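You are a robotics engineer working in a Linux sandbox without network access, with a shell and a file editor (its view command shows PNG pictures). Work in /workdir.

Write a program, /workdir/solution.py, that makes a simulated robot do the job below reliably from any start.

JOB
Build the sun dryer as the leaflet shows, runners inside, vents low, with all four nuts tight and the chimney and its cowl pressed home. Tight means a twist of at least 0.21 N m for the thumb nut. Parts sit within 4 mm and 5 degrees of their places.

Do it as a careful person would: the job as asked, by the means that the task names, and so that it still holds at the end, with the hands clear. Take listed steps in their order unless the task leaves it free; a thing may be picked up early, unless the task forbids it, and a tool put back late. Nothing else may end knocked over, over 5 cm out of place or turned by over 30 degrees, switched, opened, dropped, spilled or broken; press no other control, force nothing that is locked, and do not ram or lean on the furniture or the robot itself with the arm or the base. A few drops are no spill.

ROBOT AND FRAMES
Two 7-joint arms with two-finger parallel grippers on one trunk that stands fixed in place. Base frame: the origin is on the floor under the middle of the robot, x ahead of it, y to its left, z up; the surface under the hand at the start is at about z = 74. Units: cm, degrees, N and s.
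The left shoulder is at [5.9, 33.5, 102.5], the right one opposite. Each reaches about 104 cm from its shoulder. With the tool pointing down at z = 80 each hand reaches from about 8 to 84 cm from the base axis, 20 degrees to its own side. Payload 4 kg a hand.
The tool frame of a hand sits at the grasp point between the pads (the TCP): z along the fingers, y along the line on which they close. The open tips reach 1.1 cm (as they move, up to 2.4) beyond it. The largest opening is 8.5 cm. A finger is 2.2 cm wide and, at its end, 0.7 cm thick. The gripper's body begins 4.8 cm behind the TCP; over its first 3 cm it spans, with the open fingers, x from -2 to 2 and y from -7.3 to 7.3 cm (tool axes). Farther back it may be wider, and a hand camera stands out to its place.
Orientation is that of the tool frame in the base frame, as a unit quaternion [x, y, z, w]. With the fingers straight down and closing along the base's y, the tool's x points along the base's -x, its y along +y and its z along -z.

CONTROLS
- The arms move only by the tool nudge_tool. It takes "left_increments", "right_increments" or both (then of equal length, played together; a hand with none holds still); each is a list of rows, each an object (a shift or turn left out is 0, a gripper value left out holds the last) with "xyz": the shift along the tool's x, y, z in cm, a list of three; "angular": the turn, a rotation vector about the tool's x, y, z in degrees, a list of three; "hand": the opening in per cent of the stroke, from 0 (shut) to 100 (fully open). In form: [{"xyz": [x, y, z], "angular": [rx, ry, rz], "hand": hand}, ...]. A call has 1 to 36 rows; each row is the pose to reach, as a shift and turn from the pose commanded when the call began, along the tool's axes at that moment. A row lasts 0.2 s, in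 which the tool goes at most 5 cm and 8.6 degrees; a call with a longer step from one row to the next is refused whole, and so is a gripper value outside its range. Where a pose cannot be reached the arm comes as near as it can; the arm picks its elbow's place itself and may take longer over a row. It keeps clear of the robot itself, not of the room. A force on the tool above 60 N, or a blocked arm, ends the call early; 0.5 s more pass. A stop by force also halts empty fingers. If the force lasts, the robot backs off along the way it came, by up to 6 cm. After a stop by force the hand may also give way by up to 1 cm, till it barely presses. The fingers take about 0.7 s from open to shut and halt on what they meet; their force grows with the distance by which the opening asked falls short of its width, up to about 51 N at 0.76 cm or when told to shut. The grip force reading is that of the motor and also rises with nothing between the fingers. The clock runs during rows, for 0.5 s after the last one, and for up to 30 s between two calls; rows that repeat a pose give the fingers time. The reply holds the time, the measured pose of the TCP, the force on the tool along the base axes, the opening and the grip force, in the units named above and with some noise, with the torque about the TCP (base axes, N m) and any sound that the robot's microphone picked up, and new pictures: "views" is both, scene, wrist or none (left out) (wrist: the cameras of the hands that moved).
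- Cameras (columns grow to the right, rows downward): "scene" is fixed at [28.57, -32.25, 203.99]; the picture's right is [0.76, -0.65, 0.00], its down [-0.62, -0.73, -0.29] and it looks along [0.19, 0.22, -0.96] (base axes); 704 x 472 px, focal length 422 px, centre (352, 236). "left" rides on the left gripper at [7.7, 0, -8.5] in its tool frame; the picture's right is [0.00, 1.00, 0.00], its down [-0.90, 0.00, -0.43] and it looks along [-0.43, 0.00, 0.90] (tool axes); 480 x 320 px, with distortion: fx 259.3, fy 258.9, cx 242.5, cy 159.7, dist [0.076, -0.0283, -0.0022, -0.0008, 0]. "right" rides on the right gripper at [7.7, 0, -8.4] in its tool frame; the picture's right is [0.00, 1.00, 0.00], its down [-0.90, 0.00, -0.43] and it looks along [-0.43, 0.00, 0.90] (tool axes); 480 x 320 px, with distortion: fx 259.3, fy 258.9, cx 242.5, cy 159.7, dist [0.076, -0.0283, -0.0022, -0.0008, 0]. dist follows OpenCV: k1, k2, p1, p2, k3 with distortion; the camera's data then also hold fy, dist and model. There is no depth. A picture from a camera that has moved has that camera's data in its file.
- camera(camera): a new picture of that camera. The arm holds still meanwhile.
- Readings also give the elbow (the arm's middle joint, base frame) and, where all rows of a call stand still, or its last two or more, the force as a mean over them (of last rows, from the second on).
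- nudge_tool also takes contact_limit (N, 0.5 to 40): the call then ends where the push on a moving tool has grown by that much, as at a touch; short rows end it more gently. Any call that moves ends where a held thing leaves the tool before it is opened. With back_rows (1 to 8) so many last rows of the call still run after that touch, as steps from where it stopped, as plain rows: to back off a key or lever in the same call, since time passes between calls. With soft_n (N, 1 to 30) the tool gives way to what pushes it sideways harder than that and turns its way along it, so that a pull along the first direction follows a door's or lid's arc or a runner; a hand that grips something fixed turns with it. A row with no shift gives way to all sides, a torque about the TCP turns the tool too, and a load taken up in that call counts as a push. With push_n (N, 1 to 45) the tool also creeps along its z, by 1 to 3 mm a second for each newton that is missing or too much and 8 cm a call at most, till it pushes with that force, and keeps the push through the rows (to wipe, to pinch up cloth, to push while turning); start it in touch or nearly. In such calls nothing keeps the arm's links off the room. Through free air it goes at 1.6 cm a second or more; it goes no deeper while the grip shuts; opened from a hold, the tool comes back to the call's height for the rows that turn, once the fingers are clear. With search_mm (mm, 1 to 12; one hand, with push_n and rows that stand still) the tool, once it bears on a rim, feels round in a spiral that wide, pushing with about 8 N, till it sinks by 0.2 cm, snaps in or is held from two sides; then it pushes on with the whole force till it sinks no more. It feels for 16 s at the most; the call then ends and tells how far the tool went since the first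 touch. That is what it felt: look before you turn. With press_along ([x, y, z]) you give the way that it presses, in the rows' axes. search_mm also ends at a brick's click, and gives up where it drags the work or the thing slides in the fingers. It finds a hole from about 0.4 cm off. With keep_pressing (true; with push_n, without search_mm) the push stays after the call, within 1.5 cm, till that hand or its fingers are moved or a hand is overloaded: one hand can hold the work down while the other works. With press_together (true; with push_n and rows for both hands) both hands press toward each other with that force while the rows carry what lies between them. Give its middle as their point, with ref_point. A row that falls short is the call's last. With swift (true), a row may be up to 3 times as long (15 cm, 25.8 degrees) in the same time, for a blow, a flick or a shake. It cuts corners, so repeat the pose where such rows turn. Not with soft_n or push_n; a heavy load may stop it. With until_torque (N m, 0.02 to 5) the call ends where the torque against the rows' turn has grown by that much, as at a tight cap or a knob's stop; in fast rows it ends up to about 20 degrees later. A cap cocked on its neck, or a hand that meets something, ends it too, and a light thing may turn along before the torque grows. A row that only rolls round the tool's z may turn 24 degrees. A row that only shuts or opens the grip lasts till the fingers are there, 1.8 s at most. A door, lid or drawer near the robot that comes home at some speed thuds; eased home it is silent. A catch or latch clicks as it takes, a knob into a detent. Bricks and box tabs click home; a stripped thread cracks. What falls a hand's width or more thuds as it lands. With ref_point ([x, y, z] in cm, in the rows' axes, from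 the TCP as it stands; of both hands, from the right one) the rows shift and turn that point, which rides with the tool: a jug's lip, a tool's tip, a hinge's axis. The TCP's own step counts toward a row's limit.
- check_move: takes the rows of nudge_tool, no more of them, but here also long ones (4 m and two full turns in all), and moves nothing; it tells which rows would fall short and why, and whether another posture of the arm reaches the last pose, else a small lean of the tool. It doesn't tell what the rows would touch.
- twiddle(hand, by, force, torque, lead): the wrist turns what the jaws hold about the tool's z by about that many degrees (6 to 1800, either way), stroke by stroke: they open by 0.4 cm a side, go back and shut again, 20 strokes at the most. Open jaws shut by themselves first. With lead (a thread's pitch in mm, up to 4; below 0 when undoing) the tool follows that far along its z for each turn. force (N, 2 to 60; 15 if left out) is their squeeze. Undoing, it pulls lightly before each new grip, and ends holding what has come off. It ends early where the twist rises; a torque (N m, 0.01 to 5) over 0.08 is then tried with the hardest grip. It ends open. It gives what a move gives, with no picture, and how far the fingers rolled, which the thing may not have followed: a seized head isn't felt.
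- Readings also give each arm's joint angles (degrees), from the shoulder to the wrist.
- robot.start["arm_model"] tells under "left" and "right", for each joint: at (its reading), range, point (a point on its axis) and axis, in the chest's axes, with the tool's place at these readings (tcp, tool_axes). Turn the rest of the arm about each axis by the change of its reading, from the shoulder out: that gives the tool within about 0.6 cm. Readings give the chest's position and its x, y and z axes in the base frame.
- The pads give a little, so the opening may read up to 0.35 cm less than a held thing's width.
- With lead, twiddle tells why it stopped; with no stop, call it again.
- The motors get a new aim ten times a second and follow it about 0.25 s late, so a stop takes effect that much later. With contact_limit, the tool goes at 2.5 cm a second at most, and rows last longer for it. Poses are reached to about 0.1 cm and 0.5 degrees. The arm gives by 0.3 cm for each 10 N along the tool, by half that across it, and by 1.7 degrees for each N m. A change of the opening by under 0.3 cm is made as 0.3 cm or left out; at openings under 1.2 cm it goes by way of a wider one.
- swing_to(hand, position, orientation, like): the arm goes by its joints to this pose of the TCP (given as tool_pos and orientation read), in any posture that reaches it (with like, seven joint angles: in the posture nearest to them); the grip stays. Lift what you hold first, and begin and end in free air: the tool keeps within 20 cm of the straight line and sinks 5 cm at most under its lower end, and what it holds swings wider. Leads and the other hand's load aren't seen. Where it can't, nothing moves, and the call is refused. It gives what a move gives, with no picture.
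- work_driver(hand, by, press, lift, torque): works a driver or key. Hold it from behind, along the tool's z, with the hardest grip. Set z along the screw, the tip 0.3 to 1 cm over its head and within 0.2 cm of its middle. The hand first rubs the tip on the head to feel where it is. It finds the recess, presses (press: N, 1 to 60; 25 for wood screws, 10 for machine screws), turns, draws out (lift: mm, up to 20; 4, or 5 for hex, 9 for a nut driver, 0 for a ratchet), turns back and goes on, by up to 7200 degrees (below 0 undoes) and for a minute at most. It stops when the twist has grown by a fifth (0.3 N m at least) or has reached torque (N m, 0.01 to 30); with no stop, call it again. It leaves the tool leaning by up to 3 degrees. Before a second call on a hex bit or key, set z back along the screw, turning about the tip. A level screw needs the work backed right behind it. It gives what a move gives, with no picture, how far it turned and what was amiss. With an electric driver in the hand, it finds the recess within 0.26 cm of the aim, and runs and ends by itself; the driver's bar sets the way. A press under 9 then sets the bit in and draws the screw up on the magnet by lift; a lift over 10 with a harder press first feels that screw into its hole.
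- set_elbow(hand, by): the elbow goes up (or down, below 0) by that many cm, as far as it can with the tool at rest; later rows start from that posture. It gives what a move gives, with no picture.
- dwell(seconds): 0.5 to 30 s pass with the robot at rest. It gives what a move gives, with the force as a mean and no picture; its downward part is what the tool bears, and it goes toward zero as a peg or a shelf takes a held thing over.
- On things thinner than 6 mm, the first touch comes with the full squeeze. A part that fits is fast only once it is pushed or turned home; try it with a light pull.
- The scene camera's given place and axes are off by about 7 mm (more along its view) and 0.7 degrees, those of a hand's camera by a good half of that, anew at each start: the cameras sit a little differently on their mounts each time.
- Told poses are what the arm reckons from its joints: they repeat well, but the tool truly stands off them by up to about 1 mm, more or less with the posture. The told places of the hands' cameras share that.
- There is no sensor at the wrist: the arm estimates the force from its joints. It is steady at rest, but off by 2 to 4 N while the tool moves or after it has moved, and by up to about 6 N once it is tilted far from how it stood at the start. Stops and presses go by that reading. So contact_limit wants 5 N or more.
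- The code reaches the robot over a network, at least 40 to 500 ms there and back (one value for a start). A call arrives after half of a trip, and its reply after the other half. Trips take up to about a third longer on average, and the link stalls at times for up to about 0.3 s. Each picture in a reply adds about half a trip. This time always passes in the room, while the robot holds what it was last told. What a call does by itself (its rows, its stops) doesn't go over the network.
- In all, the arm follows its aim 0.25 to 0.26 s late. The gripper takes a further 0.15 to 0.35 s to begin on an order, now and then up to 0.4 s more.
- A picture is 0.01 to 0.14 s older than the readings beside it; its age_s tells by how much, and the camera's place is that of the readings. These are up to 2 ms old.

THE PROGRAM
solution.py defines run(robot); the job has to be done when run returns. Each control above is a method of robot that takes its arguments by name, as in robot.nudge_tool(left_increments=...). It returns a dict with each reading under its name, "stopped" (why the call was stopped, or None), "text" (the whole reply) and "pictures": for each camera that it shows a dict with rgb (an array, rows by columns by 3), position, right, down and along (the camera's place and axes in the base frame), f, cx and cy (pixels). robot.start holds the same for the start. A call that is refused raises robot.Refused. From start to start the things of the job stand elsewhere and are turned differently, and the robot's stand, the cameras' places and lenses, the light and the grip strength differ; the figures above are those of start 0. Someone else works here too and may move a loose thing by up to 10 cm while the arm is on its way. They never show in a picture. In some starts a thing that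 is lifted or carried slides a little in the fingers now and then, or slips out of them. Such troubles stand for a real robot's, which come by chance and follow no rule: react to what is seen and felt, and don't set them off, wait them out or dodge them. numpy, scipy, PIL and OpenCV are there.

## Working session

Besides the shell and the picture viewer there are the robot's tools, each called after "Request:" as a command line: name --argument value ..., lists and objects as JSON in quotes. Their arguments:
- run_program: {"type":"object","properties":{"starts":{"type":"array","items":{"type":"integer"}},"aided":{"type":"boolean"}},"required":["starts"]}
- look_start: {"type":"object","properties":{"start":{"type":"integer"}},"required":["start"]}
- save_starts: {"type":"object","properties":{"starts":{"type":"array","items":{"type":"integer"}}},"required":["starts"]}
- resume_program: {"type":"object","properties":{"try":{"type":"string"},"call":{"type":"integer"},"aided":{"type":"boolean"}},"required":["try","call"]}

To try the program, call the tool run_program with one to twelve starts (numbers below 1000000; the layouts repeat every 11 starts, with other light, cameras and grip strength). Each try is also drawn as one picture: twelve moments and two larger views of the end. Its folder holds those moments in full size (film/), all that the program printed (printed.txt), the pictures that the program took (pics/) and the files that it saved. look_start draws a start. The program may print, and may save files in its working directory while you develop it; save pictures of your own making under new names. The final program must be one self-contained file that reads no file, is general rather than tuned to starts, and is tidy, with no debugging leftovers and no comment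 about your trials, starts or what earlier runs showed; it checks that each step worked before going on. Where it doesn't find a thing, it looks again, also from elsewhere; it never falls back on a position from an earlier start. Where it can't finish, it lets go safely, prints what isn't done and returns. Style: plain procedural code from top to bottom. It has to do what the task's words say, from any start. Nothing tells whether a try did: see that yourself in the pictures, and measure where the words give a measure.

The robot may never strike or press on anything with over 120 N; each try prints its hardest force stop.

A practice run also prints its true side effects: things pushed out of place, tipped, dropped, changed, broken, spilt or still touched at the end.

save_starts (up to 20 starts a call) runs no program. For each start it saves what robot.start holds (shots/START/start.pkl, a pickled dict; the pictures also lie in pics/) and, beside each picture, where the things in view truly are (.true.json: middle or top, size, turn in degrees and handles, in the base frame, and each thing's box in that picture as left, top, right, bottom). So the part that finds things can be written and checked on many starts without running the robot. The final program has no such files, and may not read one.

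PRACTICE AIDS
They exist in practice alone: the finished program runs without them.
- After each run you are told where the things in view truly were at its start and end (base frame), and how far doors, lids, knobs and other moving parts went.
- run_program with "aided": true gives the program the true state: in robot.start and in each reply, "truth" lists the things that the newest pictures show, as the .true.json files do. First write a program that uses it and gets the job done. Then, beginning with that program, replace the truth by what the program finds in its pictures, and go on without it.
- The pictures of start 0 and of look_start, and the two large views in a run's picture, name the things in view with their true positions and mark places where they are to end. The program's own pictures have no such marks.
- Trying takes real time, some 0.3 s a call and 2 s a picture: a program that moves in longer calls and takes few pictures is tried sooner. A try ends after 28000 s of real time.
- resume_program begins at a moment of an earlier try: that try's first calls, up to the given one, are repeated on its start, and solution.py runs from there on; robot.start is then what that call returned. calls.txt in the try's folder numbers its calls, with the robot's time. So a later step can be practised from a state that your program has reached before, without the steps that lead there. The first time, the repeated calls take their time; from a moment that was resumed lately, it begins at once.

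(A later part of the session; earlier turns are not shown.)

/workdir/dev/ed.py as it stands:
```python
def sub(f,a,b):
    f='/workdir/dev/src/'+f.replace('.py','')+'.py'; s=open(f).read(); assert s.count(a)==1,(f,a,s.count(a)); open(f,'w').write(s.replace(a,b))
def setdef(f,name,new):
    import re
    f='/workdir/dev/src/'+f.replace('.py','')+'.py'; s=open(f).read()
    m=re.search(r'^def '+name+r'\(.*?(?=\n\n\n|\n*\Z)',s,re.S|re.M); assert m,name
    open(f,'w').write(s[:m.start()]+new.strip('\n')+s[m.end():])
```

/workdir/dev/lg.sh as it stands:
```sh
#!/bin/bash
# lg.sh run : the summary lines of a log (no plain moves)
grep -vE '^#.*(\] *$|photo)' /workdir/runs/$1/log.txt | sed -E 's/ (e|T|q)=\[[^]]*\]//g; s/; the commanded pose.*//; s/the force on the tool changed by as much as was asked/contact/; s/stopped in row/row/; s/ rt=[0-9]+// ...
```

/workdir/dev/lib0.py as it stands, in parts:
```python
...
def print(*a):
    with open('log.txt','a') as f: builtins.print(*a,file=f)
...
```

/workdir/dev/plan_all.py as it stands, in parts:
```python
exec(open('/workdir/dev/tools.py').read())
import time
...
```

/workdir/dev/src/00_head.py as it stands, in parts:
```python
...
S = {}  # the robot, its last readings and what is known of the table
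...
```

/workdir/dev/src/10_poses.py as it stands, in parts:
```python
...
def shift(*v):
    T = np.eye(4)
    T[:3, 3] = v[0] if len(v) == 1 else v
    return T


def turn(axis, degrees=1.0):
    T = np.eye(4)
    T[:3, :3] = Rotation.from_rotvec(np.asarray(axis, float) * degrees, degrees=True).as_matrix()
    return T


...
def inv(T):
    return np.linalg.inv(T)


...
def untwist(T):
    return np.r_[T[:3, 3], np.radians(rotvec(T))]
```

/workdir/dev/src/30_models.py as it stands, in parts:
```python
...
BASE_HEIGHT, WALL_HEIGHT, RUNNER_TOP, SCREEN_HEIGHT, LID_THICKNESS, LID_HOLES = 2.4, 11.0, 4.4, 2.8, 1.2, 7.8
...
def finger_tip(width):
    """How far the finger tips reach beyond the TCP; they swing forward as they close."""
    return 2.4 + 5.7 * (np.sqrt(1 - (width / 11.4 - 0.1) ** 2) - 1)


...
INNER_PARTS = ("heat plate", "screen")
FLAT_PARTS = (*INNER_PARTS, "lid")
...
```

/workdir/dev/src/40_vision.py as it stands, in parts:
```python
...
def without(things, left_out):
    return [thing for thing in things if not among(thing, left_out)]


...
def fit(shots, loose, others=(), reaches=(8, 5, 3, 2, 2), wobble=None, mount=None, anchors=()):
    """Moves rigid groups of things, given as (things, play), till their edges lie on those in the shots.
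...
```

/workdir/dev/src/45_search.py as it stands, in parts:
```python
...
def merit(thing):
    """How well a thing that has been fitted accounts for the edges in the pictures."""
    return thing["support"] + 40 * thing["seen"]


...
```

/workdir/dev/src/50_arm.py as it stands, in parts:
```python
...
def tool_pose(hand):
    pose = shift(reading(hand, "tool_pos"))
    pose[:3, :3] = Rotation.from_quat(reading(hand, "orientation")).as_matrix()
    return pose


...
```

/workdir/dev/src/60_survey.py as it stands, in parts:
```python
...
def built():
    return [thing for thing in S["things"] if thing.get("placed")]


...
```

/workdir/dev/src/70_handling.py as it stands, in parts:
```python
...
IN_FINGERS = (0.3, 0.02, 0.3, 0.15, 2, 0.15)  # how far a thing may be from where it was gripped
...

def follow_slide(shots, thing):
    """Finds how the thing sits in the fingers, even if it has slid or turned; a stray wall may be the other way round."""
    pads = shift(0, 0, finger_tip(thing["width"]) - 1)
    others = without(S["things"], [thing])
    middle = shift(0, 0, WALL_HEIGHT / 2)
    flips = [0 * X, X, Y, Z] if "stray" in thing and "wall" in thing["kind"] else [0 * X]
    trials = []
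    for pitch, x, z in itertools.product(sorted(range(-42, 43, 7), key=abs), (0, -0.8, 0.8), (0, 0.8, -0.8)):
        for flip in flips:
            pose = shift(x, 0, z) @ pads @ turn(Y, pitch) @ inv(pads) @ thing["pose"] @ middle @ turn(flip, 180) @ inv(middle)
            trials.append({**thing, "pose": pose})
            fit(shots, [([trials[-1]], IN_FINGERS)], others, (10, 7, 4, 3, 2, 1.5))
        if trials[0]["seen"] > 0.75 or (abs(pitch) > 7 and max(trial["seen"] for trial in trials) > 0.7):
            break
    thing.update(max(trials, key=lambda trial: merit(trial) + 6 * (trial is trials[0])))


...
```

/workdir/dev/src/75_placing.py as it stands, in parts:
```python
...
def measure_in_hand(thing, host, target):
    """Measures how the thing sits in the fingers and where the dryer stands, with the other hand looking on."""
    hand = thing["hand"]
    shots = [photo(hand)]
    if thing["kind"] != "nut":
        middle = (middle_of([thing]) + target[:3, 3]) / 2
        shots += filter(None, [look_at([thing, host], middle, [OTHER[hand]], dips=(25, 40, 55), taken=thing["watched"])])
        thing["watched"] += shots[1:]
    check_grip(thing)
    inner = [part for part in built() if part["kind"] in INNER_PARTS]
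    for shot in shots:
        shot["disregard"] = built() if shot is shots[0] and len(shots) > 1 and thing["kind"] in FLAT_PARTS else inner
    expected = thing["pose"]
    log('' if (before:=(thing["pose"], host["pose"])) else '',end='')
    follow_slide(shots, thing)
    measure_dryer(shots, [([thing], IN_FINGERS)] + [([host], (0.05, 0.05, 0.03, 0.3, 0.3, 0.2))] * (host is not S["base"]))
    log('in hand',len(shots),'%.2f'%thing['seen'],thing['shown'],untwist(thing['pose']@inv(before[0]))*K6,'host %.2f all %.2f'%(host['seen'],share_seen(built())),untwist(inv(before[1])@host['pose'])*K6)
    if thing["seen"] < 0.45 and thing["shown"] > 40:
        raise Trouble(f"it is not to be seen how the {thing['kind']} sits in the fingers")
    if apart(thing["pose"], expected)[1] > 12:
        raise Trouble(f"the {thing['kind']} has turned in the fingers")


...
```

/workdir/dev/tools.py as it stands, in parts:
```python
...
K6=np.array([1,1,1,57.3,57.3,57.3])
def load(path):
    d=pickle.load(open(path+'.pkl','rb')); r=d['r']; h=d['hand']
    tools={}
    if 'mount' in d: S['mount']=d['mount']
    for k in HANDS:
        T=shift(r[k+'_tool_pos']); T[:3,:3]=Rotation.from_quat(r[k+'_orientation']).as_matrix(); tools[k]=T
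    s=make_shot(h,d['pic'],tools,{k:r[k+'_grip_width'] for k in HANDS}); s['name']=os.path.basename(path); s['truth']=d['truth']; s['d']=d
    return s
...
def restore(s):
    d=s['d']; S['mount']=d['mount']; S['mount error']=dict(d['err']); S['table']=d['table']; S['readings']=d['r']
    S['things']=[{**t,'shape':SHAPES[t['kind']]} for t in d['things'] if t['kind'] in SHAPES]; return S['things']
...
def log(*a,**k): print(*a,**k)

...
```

```bash
cd /workdir/dev; cat > e1.py <<'EOF'
exec(open('/workdir/dev/ed.py').read())
setdef('70_handling','follow_slide','''
def follow_slide(shots, thing):
    """Finds how the thing sits in the fingers, even if it has slid or turned; a stray wall may be the other way round."""
    pads, middle = shift(0, 0, finger_tip(thing["width"]) - 1), shift(0, 0, WALL_HEIGHT / 2)
    down = -tool_pose(thing["hand"])[2, :3] * [1, 0, 1]
    flips = [0 * X, X, Y, Z] if "stray" in thing and "wall" in thing["kind"] else [0 * X]
    trials = []

    def best_with(moves):
        for slip, flip in itertools.product(moves, flips):
            trials.append({**thing, "pose": slip @ thing["pose"] @ middle @ turn(flip, 180) @ inv(middle)})
            fit(shots, [([trials[-1]], IN_FINGERS)], without(S["things"], [thing]), (10, 7, 4, 3, 2, 1.5))
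        return max(trials, key=lambda trial: merit(trial) + 6 * (trial is trials[0]))
    best = best_with(shift(drop * down) for drop in (0, 0.7, 1.4, 2.1, 2.8))
    for pitch in sorted(range(-42, 43, 7), key=abs):
        if best["seen"] > (0.7 if abs(pitch) > 7 else 0.75):
            break
        best = best_with(shift(x, 0, z) @ pads @ turn(Y, pitch) @ inv(pads) for x in (0, -0.8, 0.8) for z in (0, 0.8, -0.8))
    thing.update(best)
''')
EOF
cp -r src src_bak3; python3 e1.py
cat > t.py <<'EOF'
exec(open('/workdir/dev/tools.py').read())
import re,time
new=follow_slide
old_src=open('/workdir/dev/src_bak3/70_handling.py').read()
m=re.search(r'^def follow_slide\(.*?(?=\n\n\n)',old_src,re.S|re.M); exec(m.group(0).replace('def follow_slide','def old'))
for run in sys.argv[1:]:
    photos=[]; seenk=set(); n9=0
    for l in open(f'/workdir/runs/{run}/log.txt'):
        if ' photo ' in l: photos.append(l.split()[-1])
        if l.startswith('in hand') :
            n=int(l.split()[2]); shots=[load(f'/workdir/runs/{run}/{p}') for p in photos[-n:]]
            th=restore(shots[-1]); t=[x for x in th if x.get('hand')][0]
            inner=[p for p in built() if p['kind'] in INNER_PARTS]
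            for s in shots: s['disregard']=built() if s is shots[0] and len(shots)>1 and t['kind'] in FLAT_PARTS else inner
            p0=t['pose']; res=[]
            for f in (old,new):
                t['pose']=p0; t0=time.time(); f(shots,t); res.append((t['pose'],t['seen'],merit(t),time.time()-t0))
            d=untwist(res[1][0]@inv(res[0][0]))*K6
            if np.abs(d).max()>0.03 or 'v' in os.environ.get('V',''):
                print(run,photos[-n],t['kind'],'old %.2f/%.0f %.1fs new %.2f/%.0f %.1fs'%(*res[0][1:],*res[1][1:]),(untwist(res[0][0]@inv(p0))*K6).round(2),(untwist(res[1][0]@inv(p0))*K6).round(2),flush=True)
EOF
(V=v timeout 250 python3 t.py 027_start51 > /tmp/a.txt &  V=v timeout 250 python3 t.py 027_start57 > /tmp/b.txt; wait); cat /tmp/a.txt /tmp/b.txt
```

```text
027_start51 s016 post old 0.75/177 0.1s new 0.91/279 0.1s [-0.1   0.02  0.14 -0.2   0.48  0.02] [-0.07  0.03  2.26 -0.3   0.26  0.03]
027_start51 s018 post old 0.81/191 0.0s new 0.90/272 0.2s [-0.07 -0.04  0.09  0.24 -0.78 -0.04] [-0.08 -0.04  2.    0.27 -0.79 -0.03]
027_start51 s020 post old 0.79/137 0.0s new 0.94/202 0.1s [ 0.07  0.    0.25  0.08 -0.56  0.01] [ 0.04  0.    1.69  0.11 -0.43  0.01]
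027_start51 s022 post old 0.80/197 0.0s new 0.93/282 0.1s [-0.1   0.01  0.1  -0.09 -0.18  0.01] [-0.12  0.01  1.52 -0.09 -0.17  0.01]
027_start51 s024 post old 0.82/217 0.0s new 0.96/299 0.2s [ 0.04 -0.    0.14 -0.02 -0.2   0.  ] [ 0.03 -0.    1.33 -0.03 -0.33  0.  ]
027_start51 s026 post old 0.82/215 0.0s new 0.96/302 0.2s [-0.03  0.01  0.03 -0.12 -0.42  0.01] [-0.06  0.01  1.22 -0.15 -0.45  0.01]
027_start51 s028 post old 0.84/222 0.0s new 0.95/304 0.2s [ 0.02 -0.01  0.01  0.01 -0.32 -0.  ] [-0.02 -0.    1.16 -0.   -0.41  0.  ]
027_start51 s030 post old 0.83/216 0.0s new 0.96/301 0.2s [-0.04  0.01  0.02 -0.07 -0.28  0.  ] [-0.07  0.01  1.16 -0.1  -0.36  0.  ]
027_start51 s032 post old 0.81/217 0.0s new 0.95/301 0.2s [-0.02  0.02 -0.01 -0.19  0.42  0.01] [-0.04  0.02  1.11 -0.27  0.01  0.01]
027_start57 s016 post old 0.90/240 0.0s new 0.90/240 0.2s [ 0.04 -0.01  0.02 -0.15 -0.05  0.  ] [ 0.04 -0.01  0.02 -0.15 -0.05  0.  ]
027_start57 s020 post old 0.81/237 0.0s new 0.89/337 0.2s [-0.18  0.01  0.09 -0.08 -0.55  0.  ] [-0.19  0.02  2.39 -0.13 -0.44  0.01]
027_start57 s022 post old 0.74/182 0.8s new 0.84/263 0.2s [-0.13 -0.03  0.98  0.17 -1.04 -0.02] [-0.14 -0.04  2.2   0.19 -0.94 -0.02]
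027_start57 s024 post old 0.82/207 0.0s new 0.92/272 0.1s [ 0.03  0.02 -0.08 -0.05 -0.5   0.01] [ 0.01  0.02  1.15 -0.05 -0.37  0.  ]
027_start57 s026 post old 0.86/209 0.0s new 0.95/283 0.1s [-0.16 -0.01  0.15  0.05  1.66 -0.01] [-0.   -0.    1.15  0.15 -0.45 -0.  ]
027_start57 s028 post old 0.81/192 0.0s new 0.94/265 0.2s [ 0.15  0.   -0.32  0.04 -0.89 -0.01] [ 0.13  0.    0.99  0.08 -0.6  -0.01]
027_start57 s030 post old 0.88/210 0.0s new 0.88/247 0.1s [-0.09 -0.01  0.2   0.05 -0.99 -0.01] [-0.1  -0.01  1.41  0.06 -1.06 -0.01]
027_start57 s032 post old 0.85/204 0.0s new 0.91/245 0.1s [-0.01  0.   -0.03 -0.05 -0.78  0.  ] [-0.04  0.    1.2  -0.05 -0.65  0.  ]
027_start57 s034 post old 0.85/197 0.0s new 0.90/251 0.1s [-0.08 -0.01  0.02  0.14 -0.6  -0.01] [-0.09 -0.02  1.24  0.17 -0.69 -0.02]
027_start57 s036 post old 0.85/216 0.0s new 0.93/264 0.1s [ 0.01  0.    0.04  0.01 -0.98  0.  ] [-0.05 -0.    1.22  0.03 -0.85 -0.  ]
```

```bash
cd /workdir/dev; (timeout 550 python3 t.py 027_start5{0,2,3,4,5,6} 024_start3{3,4} > /tmp/a.txt 2>&1 &  timeout 550 python3 t.py 027_start5{8,9} 027_start60 024_start3{5,6,7,8} > /tmp/b.txt 2>&1; wait); cat /tmp/a.txt /tmp/b.txt | cut -c1-200
```

```text
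027_start53 s054 heat plate old 0.85/216 0.0s new 0.89/240 0.2s [-0.37 -0.02 -0.02  0.08 -0.19 -0.14] [-0.41 -0.03 -0.01  0.12 -0.21 -0.12]
027_start54 s091 thermometer old 0.83/100 0.0s new 0.86/106 0.1s [ 0.23  0.01 -0.14 -0.02 -0.7   0.  ] [ 0.21  0.01 -0.11 -0.02 -1.07  0.  ]
027_start55 s038 end wall old 0.78/199 0.0s new 0.82/217 0.1s [-0.13  0.02 -0.09 -0.04  0.6   0.06] [-0.12  0.03 -0.06 -0.05  0.44  0.07]
027_start56 s032 end wall old 0.76/173 0.8s new 0.76/167 0.4s [-0.4   0.02 -0.18 -0.11  1.32  0.11] [-0.28  0.02 -0.33 -0.02 -0.19  0.14]
024_start33 s021 post old 0.92/304 0.0s new 0.91/310 0.2s [-0.03 -0.01  0.23  0.05 -0.06 -0.01] [ 0.   -0.01  0.28  0.04 -0.32 -0.01]
024_start34 s020 post old 0.76/237 0.0s new 0.78/245 0.2s [-0.05  0.02  0.18 -0.11 -0.49  0.02] [-0.06  0.02  0.27 -0.11 -0.36  0.02]
024_start34 s037 end wall old 0.80/156 0.6s new 0.78/151 0.1s [-0.07  0.03  0.02 -0.08 -0.53  0.14] [-0.07  0.03  0.03 -0.07 -0.48  0.13]
024_start34 s108 thermometer old 0.80/88 0.0s new 0.86/98 0.1s [ 0.06  0.01 -0.06 -0.   -1.14  0.  ] [ 0.03  0.   -0.02 -0.   -1.3  -0.  ]
027_start59 s032 end wall old 0.93/249 0.0s new 0.95/266 0.1s [-0.03  0.01  0.09 -0.07  0.17 -0.04] [-0.02  0.01  0.09 -0.07  0.13 -0.04]
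024_start35 s018 post old 0.83/125 0.0s new 0.84/134 0.1s [-0.03 -0.    0.29  0.06 -1.   -0.  ] [-0.02 -0.    0.38  0.05 -1.09 -0.  ]
024_start37 s032 end wall old 0.88/232 0.0s new 0.90/242 0.1s [-0.04  0.02  0.15 -0.03  0.09 -0.02] [-0.03  0.02  0.16 -0.03  0.03 -0.02]
024_start38 s020 post old 0.85/286 0.0s new 0.87/296 0.1s [ 0.04 -0.01  0.03  0.08  0.66 -0.  ] [ 0.01 -0.01  0.06  0.05  1.06 -0.  ]
024_start38 s042 vented wall old 0.81/219 0.0s new 0.83/227 0.1s [ 0.01 -0.01 -0.11  0.05 -0.36  0.15] [ 0.01 -0.01 -0.11  0.06 -0.33  0.16]
024_start38 s083 nut old 0.43/20 1.1s new 0.54/30 1.2s [ 0.02 -0.    0.12  0.    0.54 -0.  ] [-0.18 -0.    0.41  0.   -0.74  0.  ]
```

```bash
cd /workdir; for r in 027_start59 027_start50 025_start47; do echo == $r; dev/lg.sh $r 200 | awk '/PLAN heat plate/{p=1} p{print} /STEP DONE heat/{exit}' | head -24; done; echo; grep -h -A3 "PLAN heat" runs/02[3-7]*/log.txt | grep PLAN | cut -c1-100
```

```text
== 027_start59
PLAN heat plate transfer left 0.6 slant 0 (0.6, 2.1, 0.75, 0.0)
pre-grasp heat plate 0.96 153.0 [-0. -0.05 -0. 0. 0.01 0.13]
in hand 2 0.88 225.0 [ 0.03 -0. 0.02 -0.1 -0.01 -0.03] host 0.81 all 0.77 [ 0.03 0.03 -0.04 -0.01 0.03 -0.08]
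peek 0.79 [ 0.12 0. -0.05 0.02 -4.61 -0.01]
lowered True [ 0.1 -0.08 9.88 -0.5 -5.11 -0.08]
TROUBLE the heat plate did not go in
in hand 2 0.89 251.0 [-0.07 0. 0.04 0.22 0.4 -0.04] host 0.95 all 0.81 [ 0. -0.08 -0.01 0. 0.03 0.01]
peek 0.82 [-0.06 0. 0.02 0.03 3.91 -0.01]
lowered True [-0.34 -0.06 9.85 -0.58 4.84 -0.13]
TROUBLE the heat plate did not go in
in hand 2 0.93 246.0 [ 0.01 0.01 -0. 0.06 -0. 0.07] host 0.92 all 0.71 [-0.03 0.03 -0. 0.01 0.01 -0.09]
peek 0.60 [-0.67 -0. -0.7 -0.03 -1.96 -0.04]
lowered True [ 0.78 -0.04 10.45 -0.23 -1.92 0.01]
TROUBLE the heat plate did not go in
TROUBLE the heat plate cannot be handed over
TROUBLE the heat plate cannot be handed over
TROUBLE the heat plate cannot be handed over
TROUBLE the heat plate cannot be handed over
TROUBLE the heat plate cannot be handed over
TROUBLE the heat plate cannot be handed over
#206 t=421.1 put_away/set_down l nudge n=10 p=[67.68, 26.59, 76.93] F=[-0.3, -0.3, -2.4] w=0.6 row 10 (left hand): contact
== 027_start50
PLAN heat plate transfer left 0.6 slant 0 (0.6, 2.1, 0.75, 0.0)
pre-grasp heat plate 0.95 153.0 [-0.07 -0.11 -0. -0.01 0. -0.03]
in hand 2 0.61 219.0 [-0.2 0.01 -0.4 0.03 0.59 -0.01] host 0.80 all 0.77 [-0.04 -0.11 -0.01 -0. 0.02 0.14]
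peek 0.78 [ 0.12 0. 0.35 -0. -0.78 -0. ]
lowered False [-0. -0. 0.3 0.18 0.35 0.22]
TROUBLE the heat plate did not go in
in hand 2 0.89 250.0 [ 0.22 0.02 0.4 -0. -0.38 -0.01] host 0.95 all 0.79 [-0.03 -0.01 -0.04 0.01 0.03 -0.08]
peek 0.78 [ 0.29 0. 0.05 -0.1 -4.72 -0. ]
lowered True [ 0.1 0.15 9.78 0.52 -5.51 0.05]
TROUBLE the heat plate did not go in
in hand 2 0.92 255.0 [-0.06 -0.01 -0.03 -0.08 0.46 0.06] host 0.60 all 0.70 [-0.05 0.02 -0.02 -0.01 0.01 0. ]
peek 0.92 [ 0.02 -0.01 -0. 0.07 -0.06 -0.06]
lowered False [-0.09 -0.03 -0.05 0.11 -0.03 0.15]
placed 0.93 heat plate 97.0 [-0.01 -0.04 0.38 0.28 0.02 -0.16]
STEP DONE heat plate
== 025_start47
PLAN heat plate transfer left 0.4 slant 0 (0.6, 2.1, 0.75, 0.0)
pre-grasp heat plate 0.94 151.0 [ 0.09 -0.06 -0. 0.02 0. 0.03]
in hand 2 0.89 252.0 [ 0.23 -0.02 0.07 0. -0.14 -0.07] host 0.77 all 0.69 [ 0.03 -0.09 -0.02 0. 0.01 0.01]
peek 0.77 [ 0.15 -0.01 -0.01 0.08 -5.55 -0. ]
lowered True [ 0.19 -0.08 9.74 -0.18 -5.8 0.4 ]
TROUBLE the heat plate did not go in
in hand 2 0.87 216.0 [-0.05 -0.01 0.02 -0.03 -0.08 0. ] host 0.71 all 0.74 [ 0.02 0.03 0.01 -0.02 0.01 -0.02]
peek 0.87 [ 0.12 0. 0.05 -0.01 0.48 -0.02]
lowered False [-0.06 0.04 -0.06 -0.05 0.04 -0.07]
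placed 0.96 heat plate 86.0 [-0.01 0.05 0.31 -0.33 -0.02 0.14]
STEP DONE heat plate

PLAN heat plate transfer left 0.5 slant 0 (0.6, 2.1, 0.75, 0.0)
PLAN heat plate transfer left 0.6 slant 0 (0.6, 2.1, 0.75, 0.0)
PLAN heat plate transfer left 0.7 slant 0 (0.6, 2.1, 0.75, 0.0)
PLAN heat plate transfer left 0.5 slant 0 (0.6, 2.1, 0.75, 0.0)
PLAN heat plate transfer left 0.4 slant 0 (0.6, 2.1, 0.75, 0.0)
PLAN heat plate transfer left 0.9 slant 0 (0.6, 2.1, 0.75, 0.0)
PLAN heat plate transfer left 0.5 slant 0 (0.6, 2.1, 0.75, 0.0)
PLAN heat plate transfer left 0.7 slant 0 (0.6, 2.1, 0.75, 0.0)
PLAN heat plate transfer left 0.4 slant 0 (0.6, 2.1, 0.75, 0.0)
PLAN heat plate transfer left 0.6 slant 0 (0.6, 2.1, 0.75, 0.0)
PLAN heat plate transfer left 0.5 slant 0 (0.6, 2.1, 0.75, 0.0)
PLAN heat plate transfer left 0.4 slant 0 (0.6, 2.1, 0.75, 0.0)
PLAN heat plate transfer left 0.5 slant 0 (0.6, 2.1, 0.75, 0.0)
PLAN heat plate transfer left 0.6 slant 0 (0.6, 2.1, 0.75, 0.0)
PLAN heat plate transfer left 0.4 slant 0 (0.6, 2.1, 0.75, 0.0)
PLAN heat plate transfer left 0.6 slant 0 (0.6, 2.1, 0.75, 0.0)
PLAN heat plate transfer left 0.6 slant 0 (0.6, 2.1, 0.75, 0.0)
PLAN heat plate transfer left 0.4 slant 0 (0.6, 2.1, 0.75, 0.0)
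PLAN heat plate transfer left 0.6 slant 0 (0.6, 2.1, 0.75, 0.0)
PLAN heat plate transfer left 0.9 slant 0 (0.6, 2.1, 0.75, 0.0)
PLAN heat plate transfer left 0.6 slant 0 (0.6, 2.1, 0.75, 0.0)
PLAN heat plate transfer left 0.5 slant 0 (0.6, 2.1, 0.75, 0.0)
PLAN heat plate transfer left 0.7 slant 0 (0.6, 2.1, 0.75, 0.0)
PLAN heat plate transfer left 1.6 slant 10 (0.6, 2.1, 0.75, 0.4)
PLAN heat plate transfer left 0.4 slant 0 (0.6, 2.1, 0.75, 0.0)
PLAN heat plate transfer left 0.6 slant 0 (0.6, 2.1, 0.75, 0.0)
PLAN heat plate transfer left 0.4 slant 0 (0.6, 2.1, 0.75, 0.0)
PLAN heat plate transfer left 0.6 slant 0 (0.6, 2.1, 0.75, 0.0)
PLAN heat plate transfer left 0.8 slant 0 (0.6, 2.1, 0.75, 0.0)
```

```bash
cd /workdir; cat dev/src/50_arm.py | sed -n 95,336p
```

```text
def opening_of(hand):
    return float(reading(hand, "grip_width"))


def tool_pose(hand):
    pose = shift(reading(hand, "tool_pos"))
    pose[:3, :3] = Rotation.from_quat(reading(hand, "orientation")).as_matrix()
    return pose


def held(hand):
    return next((thing for thing in S["things"] if thing.get("hand") == hand), None)


def where(thing):
    return tool_pose(thing["hand"]) @ thing["pose"] if thing.get("hand") else thing["pose"]


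def gap_between(pose_a, shape_a, pose_b, shape_b):
    """The distance between two shapes, if it is under a few cm."""
    gap = 99
    relative = inv(pose_a) @ pose_b
    for move, mine, theirs in ((relative, shape_a, shape_b), (inv(relative), shape_b, shape_a)):
        points = apply(move, theirs["points"])
        near = ((points > mine["points"].min(0) - 4) & (points < mine["points"].max(0) + 4)).all(1)
        if near.any():
            gap = min(gap, distances(points[near], mine["solids"]).min())
    return gap


def clearance(hand, pose, width, load=None, ignore=(), with_other_hand=False):
    """The room that the hand, and a load given as (pose in the tool, shape), have at this pose."""
    obstacles = [(where(thing), thing["shape"]) for thing in without(S["things"], ignore) if thing.get("hand") != hand]
    if with_other_hand:
        obstacles.append((tool_pose(OTHER[hand]), hand_shape(opening_of(OTHER[hand]))))
    middles = np.array([apply(place, body["bounds"][0, :3]) for place, body in obstacles])
    halves = np.array([np.abs(place[:3, :3]) @ body["bounds"][0, 3:6] for place, body in obstacles])
    gap = 99
    for place, body in [(pose, hand_shape(width))] + ([(pose @ load[0], load[1])] if load else []):
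        points = apply(place, body["points"])
        low, high = points.min(0), points.max(0)
        gap = min(gap, low[2] - S["table"])
        for i in np.flatnonzero(((middles - halves < high + 3) & (middles + halves > low - 3)).all(1)):
            gap = min(gap, gap_between(place, body, *obstacles[i]))
    return gap


def room_from_other_arm(hand, joints, other_joints=None):
    """Roughly the least gap between this arm, at any of these postures, and the other one, as it stands or as given."""
    def beads(side, q):
        poses, line = forward(side, q)
        points = [line[:, i] + (line[:, i + 1] - line[:, i]) * share for i in range(3) for share in (0.25, 0.5, 0.75, 1)]
        points += [poses[:, :3, :] @ point for point in ((6, 0, -10, 1), (4, 0, -16, 1), (0, 3.5, -5, 1), (0, -3.5, -5, 1))]
        return np.concatenate(points)
    theirs = beads(OTHER[hand], reading(OTHER[hand], "joint angles") if other_joints is None else other_joints)
    return np.linalg.norm(beads(hand, joints)[:, None] - theirs[None], axis=2).min() - 11


def between(start, goal, step=4.0, degrees=7.5):
    """Poses in even steps along the straight way; the last is the goal."""
    distance, turned = apart(start, goal)
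    count = int(max(1, np.ceil(distance / step), np.ceil(turned / degrees)))
    way = rotvec(inv(start) @ goal)
    return [shift((goal[:3, 3] - start[:3, 3]) * i / count) @ start @ turn(way, i / count) for i in range(1, count + 1)]


def follow(hand, poses, width=None, **options):
    """Runs the tool through the poses. Gives the reason if it was stopped on the way."""
    while len(poses):
        back = inv(tool_pose(hand))
        poses = [pose for a, b in zip([tool_pose(hand)] + poses, poses) for pose in between(a, b, 4.9, 8.4)]
        rows = []
        for pose in poses[:36]:
            if rows and np.linalg.norm(rotvec(back @ pose)) > 165:
                break
            rows.append({"xyz": (back @ pose)[:3, 3].tolist(), "angular": rotvec(back @ pose).tolist()})
            if width is not None:
                rows[-1]["hand"] = float(np.clip(100 * width / FULL_OPENING, 0, 100))
        stopped = command("nudge_tool", **{hand + "_increments": rows}, **options)["stopped"]
        if stopped:
            return stopped
        poses = poses[len(rows):]
    return None


def move(hand, goal, step=4.0, degrees=7.5, **options):
    return follow(hand, between(tool_pose(hand), goal, step, degrees), **options)


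def set_opening(hand, width):
    move(hand, tool_pose(hand), width=width)
    return opening_of(hand)


def joint_way(hand, start, start_joints, goal, goal_joints):
    """Tool poses in row-sized steps as the joints go evenly from one posture to the other, and those postures."""
    shares = np.linspace(0, 1, 241)
    joints = start_joints + np.outer(shares, goal_joints - start_joints)
    poses, _ = forward(hand, joints)
    slip = inv(poses[0]) @ start
    travel = np.linalg.norm(np.diff(poses[:, :3, 3], axis=0), axis=1) / 4.3
    turning = Rotation.from_matrix(poses[:-1, :3, :3].transpose(0, 2, 1) @ poses[1:, :3, :3]).magnitude() / np.radians(7.6)
    progress = np.r_[0, np.cumsum(np.maximum(travel, turning))]
    count = int(progress[-1] + apart(poses[0], start)[0] / 2) + 1
    picks = np.minimum(np.searchsorted(progress, progress[-1] * np.arange(1, count) / count), 240)
    return [poses[i] @ twist(untwist(slip) * (1 - shares[i])) for i in picks] + [goal], joints[list(picks) + [240]]


def overhead(hand, pose, height, joints):
    """A pose above this one at that height, drawn in toward the shoulder as far as need be, and its posture."""
    if pose[2, 3] >= height:
        return pose, joints
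    inward = (apply(MIRROR[hand], S["shoulder"]) - pose[:3, 3]) * [1, 1, 0]
    for pull in (0, 2, 4, 7, 10, 14):
        above = shift(unit(inward) * pull) @ raised(pose, height - pose[2, 3])
        q, _ = best_posture(hand, above, joints)
        if q is not None:
            return above, q
    return None, None


def paced(hand, poses, width, load, needed):
    """The way through the poses, with short steps where there is little room; None if there is less than needed."""
    legs, room = list(zip(poses, poses[1:])), []
    for a, b in legs:
        room.append(min(clearance(hand, pose, width, load, with_other_hand=True) for pose in between(a, b, 2.5, 5)))
        if room[-1] < needed:
            return None
    return [pose for i, (a, b) in enumerate(legs)
            for pose in (between(a, b, 1.5, 4) if min(room[max(i - 1, 0):i + 2]) < 3 else [b])]


def plan_way(hand, goal, width):
    """A free way to the goal: the poses up, across and down, the posture across and the room left to the other arm."""
    start, start_joints = tool_pose(hand), reading(hand, "joint angles")
    goal_joints, _ = best_posture(hand, goal)
    if goal_joints is None:
        return None
    if start_joints[1] < 0 and abs(start_joints[2]) > 90:
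        start_joints[:3] = start_joints[0] % 360 - 180, -start_joints[1], start_joints[2] % 360 - 180
    thing = held(hand)
    load = (thing["pose"], thing["shape"]) if thing else None
    room = np.array([clearance(hand, end, width, load) for end in (start, goal)])
    highest = max(start[2, 3], goal[2, 3])
    heights = [0, highest] + [z for z in S["table"] + np.arange(14, 46, 3.0) if z > highest + 1]
    for margin, height in itertools.product((2.0, 0.2), heights):
        needed = np.minimum(margin, room - 0.15)
        (first, q1), (second, q2) = overhead(hand, start, height, start_joints), overhead(hand, goal, height, goal_joints)
        if first is None or second is None or (load and height < highest):
            continue
        across, joints = joint_way(hand, first, q1, second, q2)
        across = paced(hand, [first] + across, width, load, 2.0)
        up = across and ([] if first is start else paced(hand, [start] + between(start, first), width, load, needed[0]))
        down = across and ([] if second is goal else paced(hand, [second] + between(second, goal), width, load, needed[1]))
        if up is not None and down is not None:
            return (up, across, down), q2, room_from_other_arm(hand, np.vstack([joints, goal_joints]))
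    return None


def travel(hand, goal, width=None, make_way=True):
    """Takes the tool to the goal, round everything that is known; the other arm makes way if it has to."""
    if twisted(hand) and not held(hand):
        park(hand)
    if width and width < opening_of(hand) - 0.5 and clearance(hand, goal, opening_of(hand)) < 2:
        set_opening(hand, width)
    widest = max(opening_of(hand), width or 0)
    plan = plan_way(hand, goal, widest)
    if (plan is None or plan[2] < 4) and make_way and not parked(OTHER[hand]):
        park(OTHER[hand])
        plan = plan_way(hand, goal, widest)
    if plan is None or plan[2] < 0:
        raise Trouble(f"no free way for the {hand} hand")
    (up, across, down), posture, _ = plan
    stopped = follow(hand, up + across + down, width)
    if not stopped and not arrived(hand, goal):
        stopped = swing(hand, across[-1], posture) or follow(hand, down)
    if stopped or not arrived(hand, goal):
        raise Trouble(f"the {hand} hand did not get there ({stopped})")


def arrived(hand, goal):
    distance, turned = apart(tool_pose(hand), goal)
    return distance < 0.6 and turned < 2


def twisted(hand):
    """Whether the elbow has wandered far from where the plans take it to be."""
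    planned, _ = best_posture(hand, tool_pose(hand))
    return planned is not None and abs(planned[2] - reading(hand, "joint angles")[2]) > 65


def swing(hand, goal, posture):
    return command("swing_to", hand=hand, position=goal[:3, 3].tolist(), like=posture.tolist(),
                   orientation=Rotation.from_matrix(goal[:3, :3]).as_quat().tolist())["stopped"]


def parking_place(hand):
    return apply(MIRROR[hand], (48, 46, S["table"] + 32))


def parked(hand):
    return np.linalg.norm(tool_pose(hand)[:3, 3] - parking_place(hand)) < 3


def park(hand):
    """Puts the hand high up on its own side, turned no more than it need be."""
    roll = reading(hand, "joint angles")[6]
    choices = [shift(parking_place(hand)) @ turn(Z, yaw) @ DOWN for yaw in range(0, 360, 20)]
    choices = [(pose, *best_posture(hand, pose)) for pose in choices]
    goal = min(choices, key=lambda c: np.inf if c[1] is None else c[2] + abs(c[1][6] - roll) / 90)[0]
    plan = plan_way(hand, goal, opening_of(hand))
    if plan is None:
        move(hand, raised(tool_pose(hand), 8), contact_limit=12)
        plan = plan_way(hand, goal, opening_of(hand))
    stuck = plan is None or follow(hand, sum(plan[0], []))
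    if stuck or ((twisted(hand) or not arrived(hand, goal)) and swing(hand, goal, plan[1])):
        raise Trouble(f"the {hand} hand cannot get out of the way")


def photo(hand):
    picture = command("camera", camera=hand)["pictures"][hand]
    tools, widths = {side: tool_pose(side) for side in HANDS}, {side: opening_of(side) for side in HANDS}
    S["last shot"][hand] = make_shot(hand, picture, tools, widths)
    return S["last shot"][hand]


def viewpoint(hand, target, distance, yaw, dip):
    """The tool pose from which the hand's camera looks at the target, heading by yaw and dip degrees downward."""
    axes = (turn(Z, yaw) @ turn(Y, dip))[:3, :3]
    return frame(target - distance * axes[:, 0], axes[:, 0], axes[:, 1]) @ inv(S["mount"][hand])


def begin(robot):
    start = robot.start
    S.update(robot=robot, readings=start, things=[], table=74.0, heard="")
    learn_arms(start)
    S["mount"] = {hand: inv(tool_pose(hand)) @ told_pose(start["pictures"][hand]) for hand in HANDS}
    S["mount error"] = {hand: np.eye(4) for hand in HANDS}
    S["last shot"] = {}
    S["green"] = {hand: np.array([98.0, 122, 95]) for hand in HANDS}
```

```bash
cd /workdir; grep -h TROUBLE runs/02[4-7]*/log.txt | sed -E 's/\(.*//; s/to [0-9.]+ cm/to X/' | sort | uniq -c | sort -rn | head -40; echo; grep -H "did not go in" runs/02[4-7]*/log.txt | grep -vE 'post|plate' | sed 's#runs/##; s#/log.txt:TROUBLE##' | uniq -c
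```

```text
     19 TROUBLE the post did not go in
     11 TROUBLE there is no way to take the nut to its place
      9 TROUBLE the vented wall did not go in
      8 TROUBLE the fingers met something on their way to the screen
      8 TROUBLE no thermometer is to be found
      8 TROUBLE dev drop
      7 TROUBLE the cowl was not where it had been
      6 TROUBLE the heat plate did not go in
      6 TROUBLE the heat plate cannot be handed over
      5 TROUBLE the nut did not go in
      5 TROUBLE the dryer was not where it had been
      4 TROUBLE the post has to be taken in another way
      3 TROUBLE the nut was not where it had been
      2 TROUBLE the vented wall has to be taken in another way
      2 TROUBLE the screen did not go in
      2 TROUBLE the right hand did not get there 
      2 TROUBLE the lid was not where it had been
      2 TROUBLE the fingers met something on their way to the nut
      2 TROUBLE the fingers closed to X on the lid
      2 TROUBLE the end wall did not go in
      2 TROUBLE the chimney has turned in the fingers
      1 TROUBLE there is no way to take the cowl to its place
      1 TROUBLE the thermometer was not where it had been
      1 TROUBLE the screen has left the fingers
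      1 TROUBLE the nut has to be taken in another way
      1 TROUBLE the nut did not come tight
      1 TROUBLE the lid has left the fingers
      1 TROUBLE the lid did not go in
      1 TROUBLE the fingers closed to X on the nut
      1 TROUBLE the chimney did not go in

      1 024_start33 the end wall did not go in
      4 024_start34 the vented wall did not go in
      1 024_start35 the screen did not go in
      5 024_start36 the nut did not go in
      1 024_start37 the screen did not go in
      1 024_start38 the vented wall did not go in
      1 025_start39 the vented wall did not go in
      1 025_start46 the end wall did not go in
      1 027_start52 the vented wall did not go in
      2 027_start55 the vented wall did not go in
      1 027_start56 the chimney did not go in
      1 027_start58 the lid did not go in
```

```bash
cd /workdir; for r in 024_start33 024_start34 024_start35 024_start36 024_start37 024_start38 027_start52 027_start55 027_start56 027_start58; do echo == $r; dev/lg.sh $r 150 | grep -B4 "did not go in" | grep -v '^#' | grep -v '^--' | grep -vE "^(PLAN|pre-grasp|placed|STEP|CHECK)" | head -16; done
```

```text
== 024_start33
in hand 2 0.94 220.0 [-0.49 -0.01 0.01 -0.13 0.03 -0.11] host 0.90 all 0.86 [-0.14 0.02 0.01 0. 0. -0.01]
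peek 0.92 [-0.18 0. 0.48 -0.02 1.89 -0.02]
lowered True [ 0.09 0.01 9.18 0.09 -1.73 -0.23]
TROUBLE the end wall did not go in
== 024_start34
in hand 2 0.72 228.0 [ 0.02 -0.01 -0.05 0.15 -0.33 0.01] host 0.58 all 0.65 [0.05 0.08 0.04 0.02 0. 0.29]
lowered row 5 (right hand): contact
TROUBLE the vented wall did not go in
in hand 2 0.75 174.0 [ 0.22 -0.03 0.01 0.05 0.29 -0.19] host 0.78 all 0.81 [-0.02 -0.05 0. 0.04 0.01 0.04]
lowered row 6 (right hand): contact
TROUBLE the vented wall did not go in
in hand 2 0.68 198.0 [-0.16 0. -0.12 -0.04 -0.16 0.02] host 0.90 all 0.77 [-0.04 0.05 0.03 0.02 0.01 -0.04]
lowered row 6 (right hand): contact
TROUBLE the vented wall did not go in
in hand 2 0.74 227.0 [ 0.18 0. 0.1 -0.05 -0.44 -0.08] host 0.82 all 0.80 [ 0.03 -0.03 0.01 0.02 -0.01 -0.1 ]
peek 0.86 [-0.2 0. 0.04 -0.08 3.36 0.02]
lowered True [ 0.64 -0.13 10.07 -0.09 -4.55 -0.36]
TROUBLE the vented wall did not go in
== 024_start35
in hand 2 0.92 194.0 [-0.05 -0. -0.1 -0.19 -0.15 -0. ] host 0.91 all 0.91 [-0.05 -0.05 -0.01 -0.01 -0. 0.01]
lowered False [-0. 0.03 0.32 -0.14 -0.13 -0.02]
searched [0.03 0.14 0.3 0.21 0.55 1.24]
TROUBLE the post did not go in
in hand 2 0.97 353.0 [ 0.05 -0.01 0.1 0.08 0.03 -0.05] host 0.71 all 0.81 [ 0.05 -0.05 -0.01 -0.02 -0.01 -0.01]
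peek 0.98 [ 0.11 -0. 0.47 -0.1 -0.11 -0.04]
lowered False [-0.02 0.09 0.55 0.17 -0.03 -0.09]
TROUBLE the screen did not go in
== 024_start36
in hand 1 0.84 21.0 [-0.04 0. 0.19 -0. -0.89 0. ] host 0.70 all 0.43 [-0.1 -0.13 0.01 0. -0. -0.03]
lowered row 5 (right hand): contact
searched [ 0.3 -0.02 1.64 0.73 0.25 -1.07]
TROUBLE the nut did not go in
in hand 1 0.80 21.0 [-0. 0. 0.02 -0. -0.48 0. ] host 0.70 all 0.45 [ 0.03 0.14 -0.01 -0.01 0. -0.05]
lowered row 4 (right hand): contact
searched [ 0.11 0.26 1.65 -0.04 -0.03 -0.92]
TROUBLE the nut did not go in
in hand 1 0.85 22.0 [-0.01 -0. 0.02 0.01 0.11 -0.01] host 0.46 all 0.44 [ 0.02 -0.01 -0.01 -0.01 -0. 0.03]
lowered row 5 (right hand): contact
searched [ 0.26 0.09 1.72 0.55 -0.24 -0.52]
TROUBLE the nut did not go in
in hand 1 0.85 22.0 [ 0. 0. 0. 0. -0.04 -0. ] host 0.71 all 0.40 [ 0.03 -0. -0. -0. 0. 0.06]
lowered row 6 (right hand): contact
searched [ 0.16 0.01 1.69 0.47 0.38 -1.03]
TROUBLE the nut did not go in
== 024_start37
in hand 2 0.95 360.0 [ 0.04 0.02 0.13 0.02 -0.05 0.02] host 0.80 all 0.77 [-0. -0.03 -0.01 -0.01 -0.01 -0.03]
lowered row 10 (right hand): contact
TROUBLE the screen did not go in
== 024_start38
in hand 2 0.81 241.0 [-0.17 -0. -0.03 0.06 -0.2 0.11] host 0.97 all 0.81 [-0.03 0.03 0.04 0.02 -0.04 0.04]
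peek 0.79 [ 0.07 -0. 0.14 0.11 -4.92 -0.09]
lowered True [-0.94 -0.14 9.88 -0.06 5.57 0.17]
TROUBLE the vented wall did not go in
== 027_start52
in hand 2 0.85 215.0 [ 0.09 0.01 -0. 0.26 -0.1 0.16] host 0.96 all 0.80 [ 0.04 -0. -0. -0.01 -0.01 0.09]
peek 0.83 [-0.14 -0. -0.12 0.1 3.51 0. ]
lowered True [ 0.56 -0.08 10.23 0.15 -4.25 0.03]
TROUBLE the vented wall did not go in
== 027_start55
in hand 2 0.94 221.0 [-0.09 -0.01 0.04 0.03 -0.05 -0.03] host 0.91 all 0.85 [ 0.11 0.16 -0.02 0.03 -0.01 -0. ]
peek 0.92 [ 0.11 -0.01 -0.05 0.07 -4.15 0.04]
lowered True [ 0.67 0.01 10.08 -0.15 -4.71 -0.2 ]
TROUBLE the vented wall did not go in
second look 0.88 215.0 [ 0.16 0.18 0. 0.05 0.18 -0.66]
in hand 2 0.82 216.0 [ 0.11 -0. 0.12 -0.06 -0. -0.18] host 0.94 all 0.79 [ 0.09 0.03 -0.02 0.02 0. -0.06]
peek 0.76 [ 0.03 0. 0.03 -0.03 -4.36 0. ]
lowered True [ 0.71 -0.12 9.9 -0.23 -4.58 0.16]
TROUBLE the vented wall did not go in
== 027_start56
in hand 2 0.82 160.0 [ 0.09 0.02 -0.24 -0.11 -0.11 0. ] host 0.86 all 0.87 [ 0.02 0.05 -0.03 0.03 0.02 0.13]
lowered row 7 (right hand): contact
searched [-0.49 0.59 0.81 0.52 0.61 -0.03]
TROUBLE the chimney did not go in
== 027_start58
in hand 2 0.96 617.0 [ 0.09 0. 0.11 -0.02 -0.31 0.04] host 0.61 all 0.76 [-0.04 -0.04 0. 0.01 0. -0.07]
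peek 0.97 [ 0.23 0.02 -0.03 0.37 -2.83 0.02]
lowered True [0.01 0.07 1.18 0.88 3.35 0.06]
TROUBLE the lid did not go in
```

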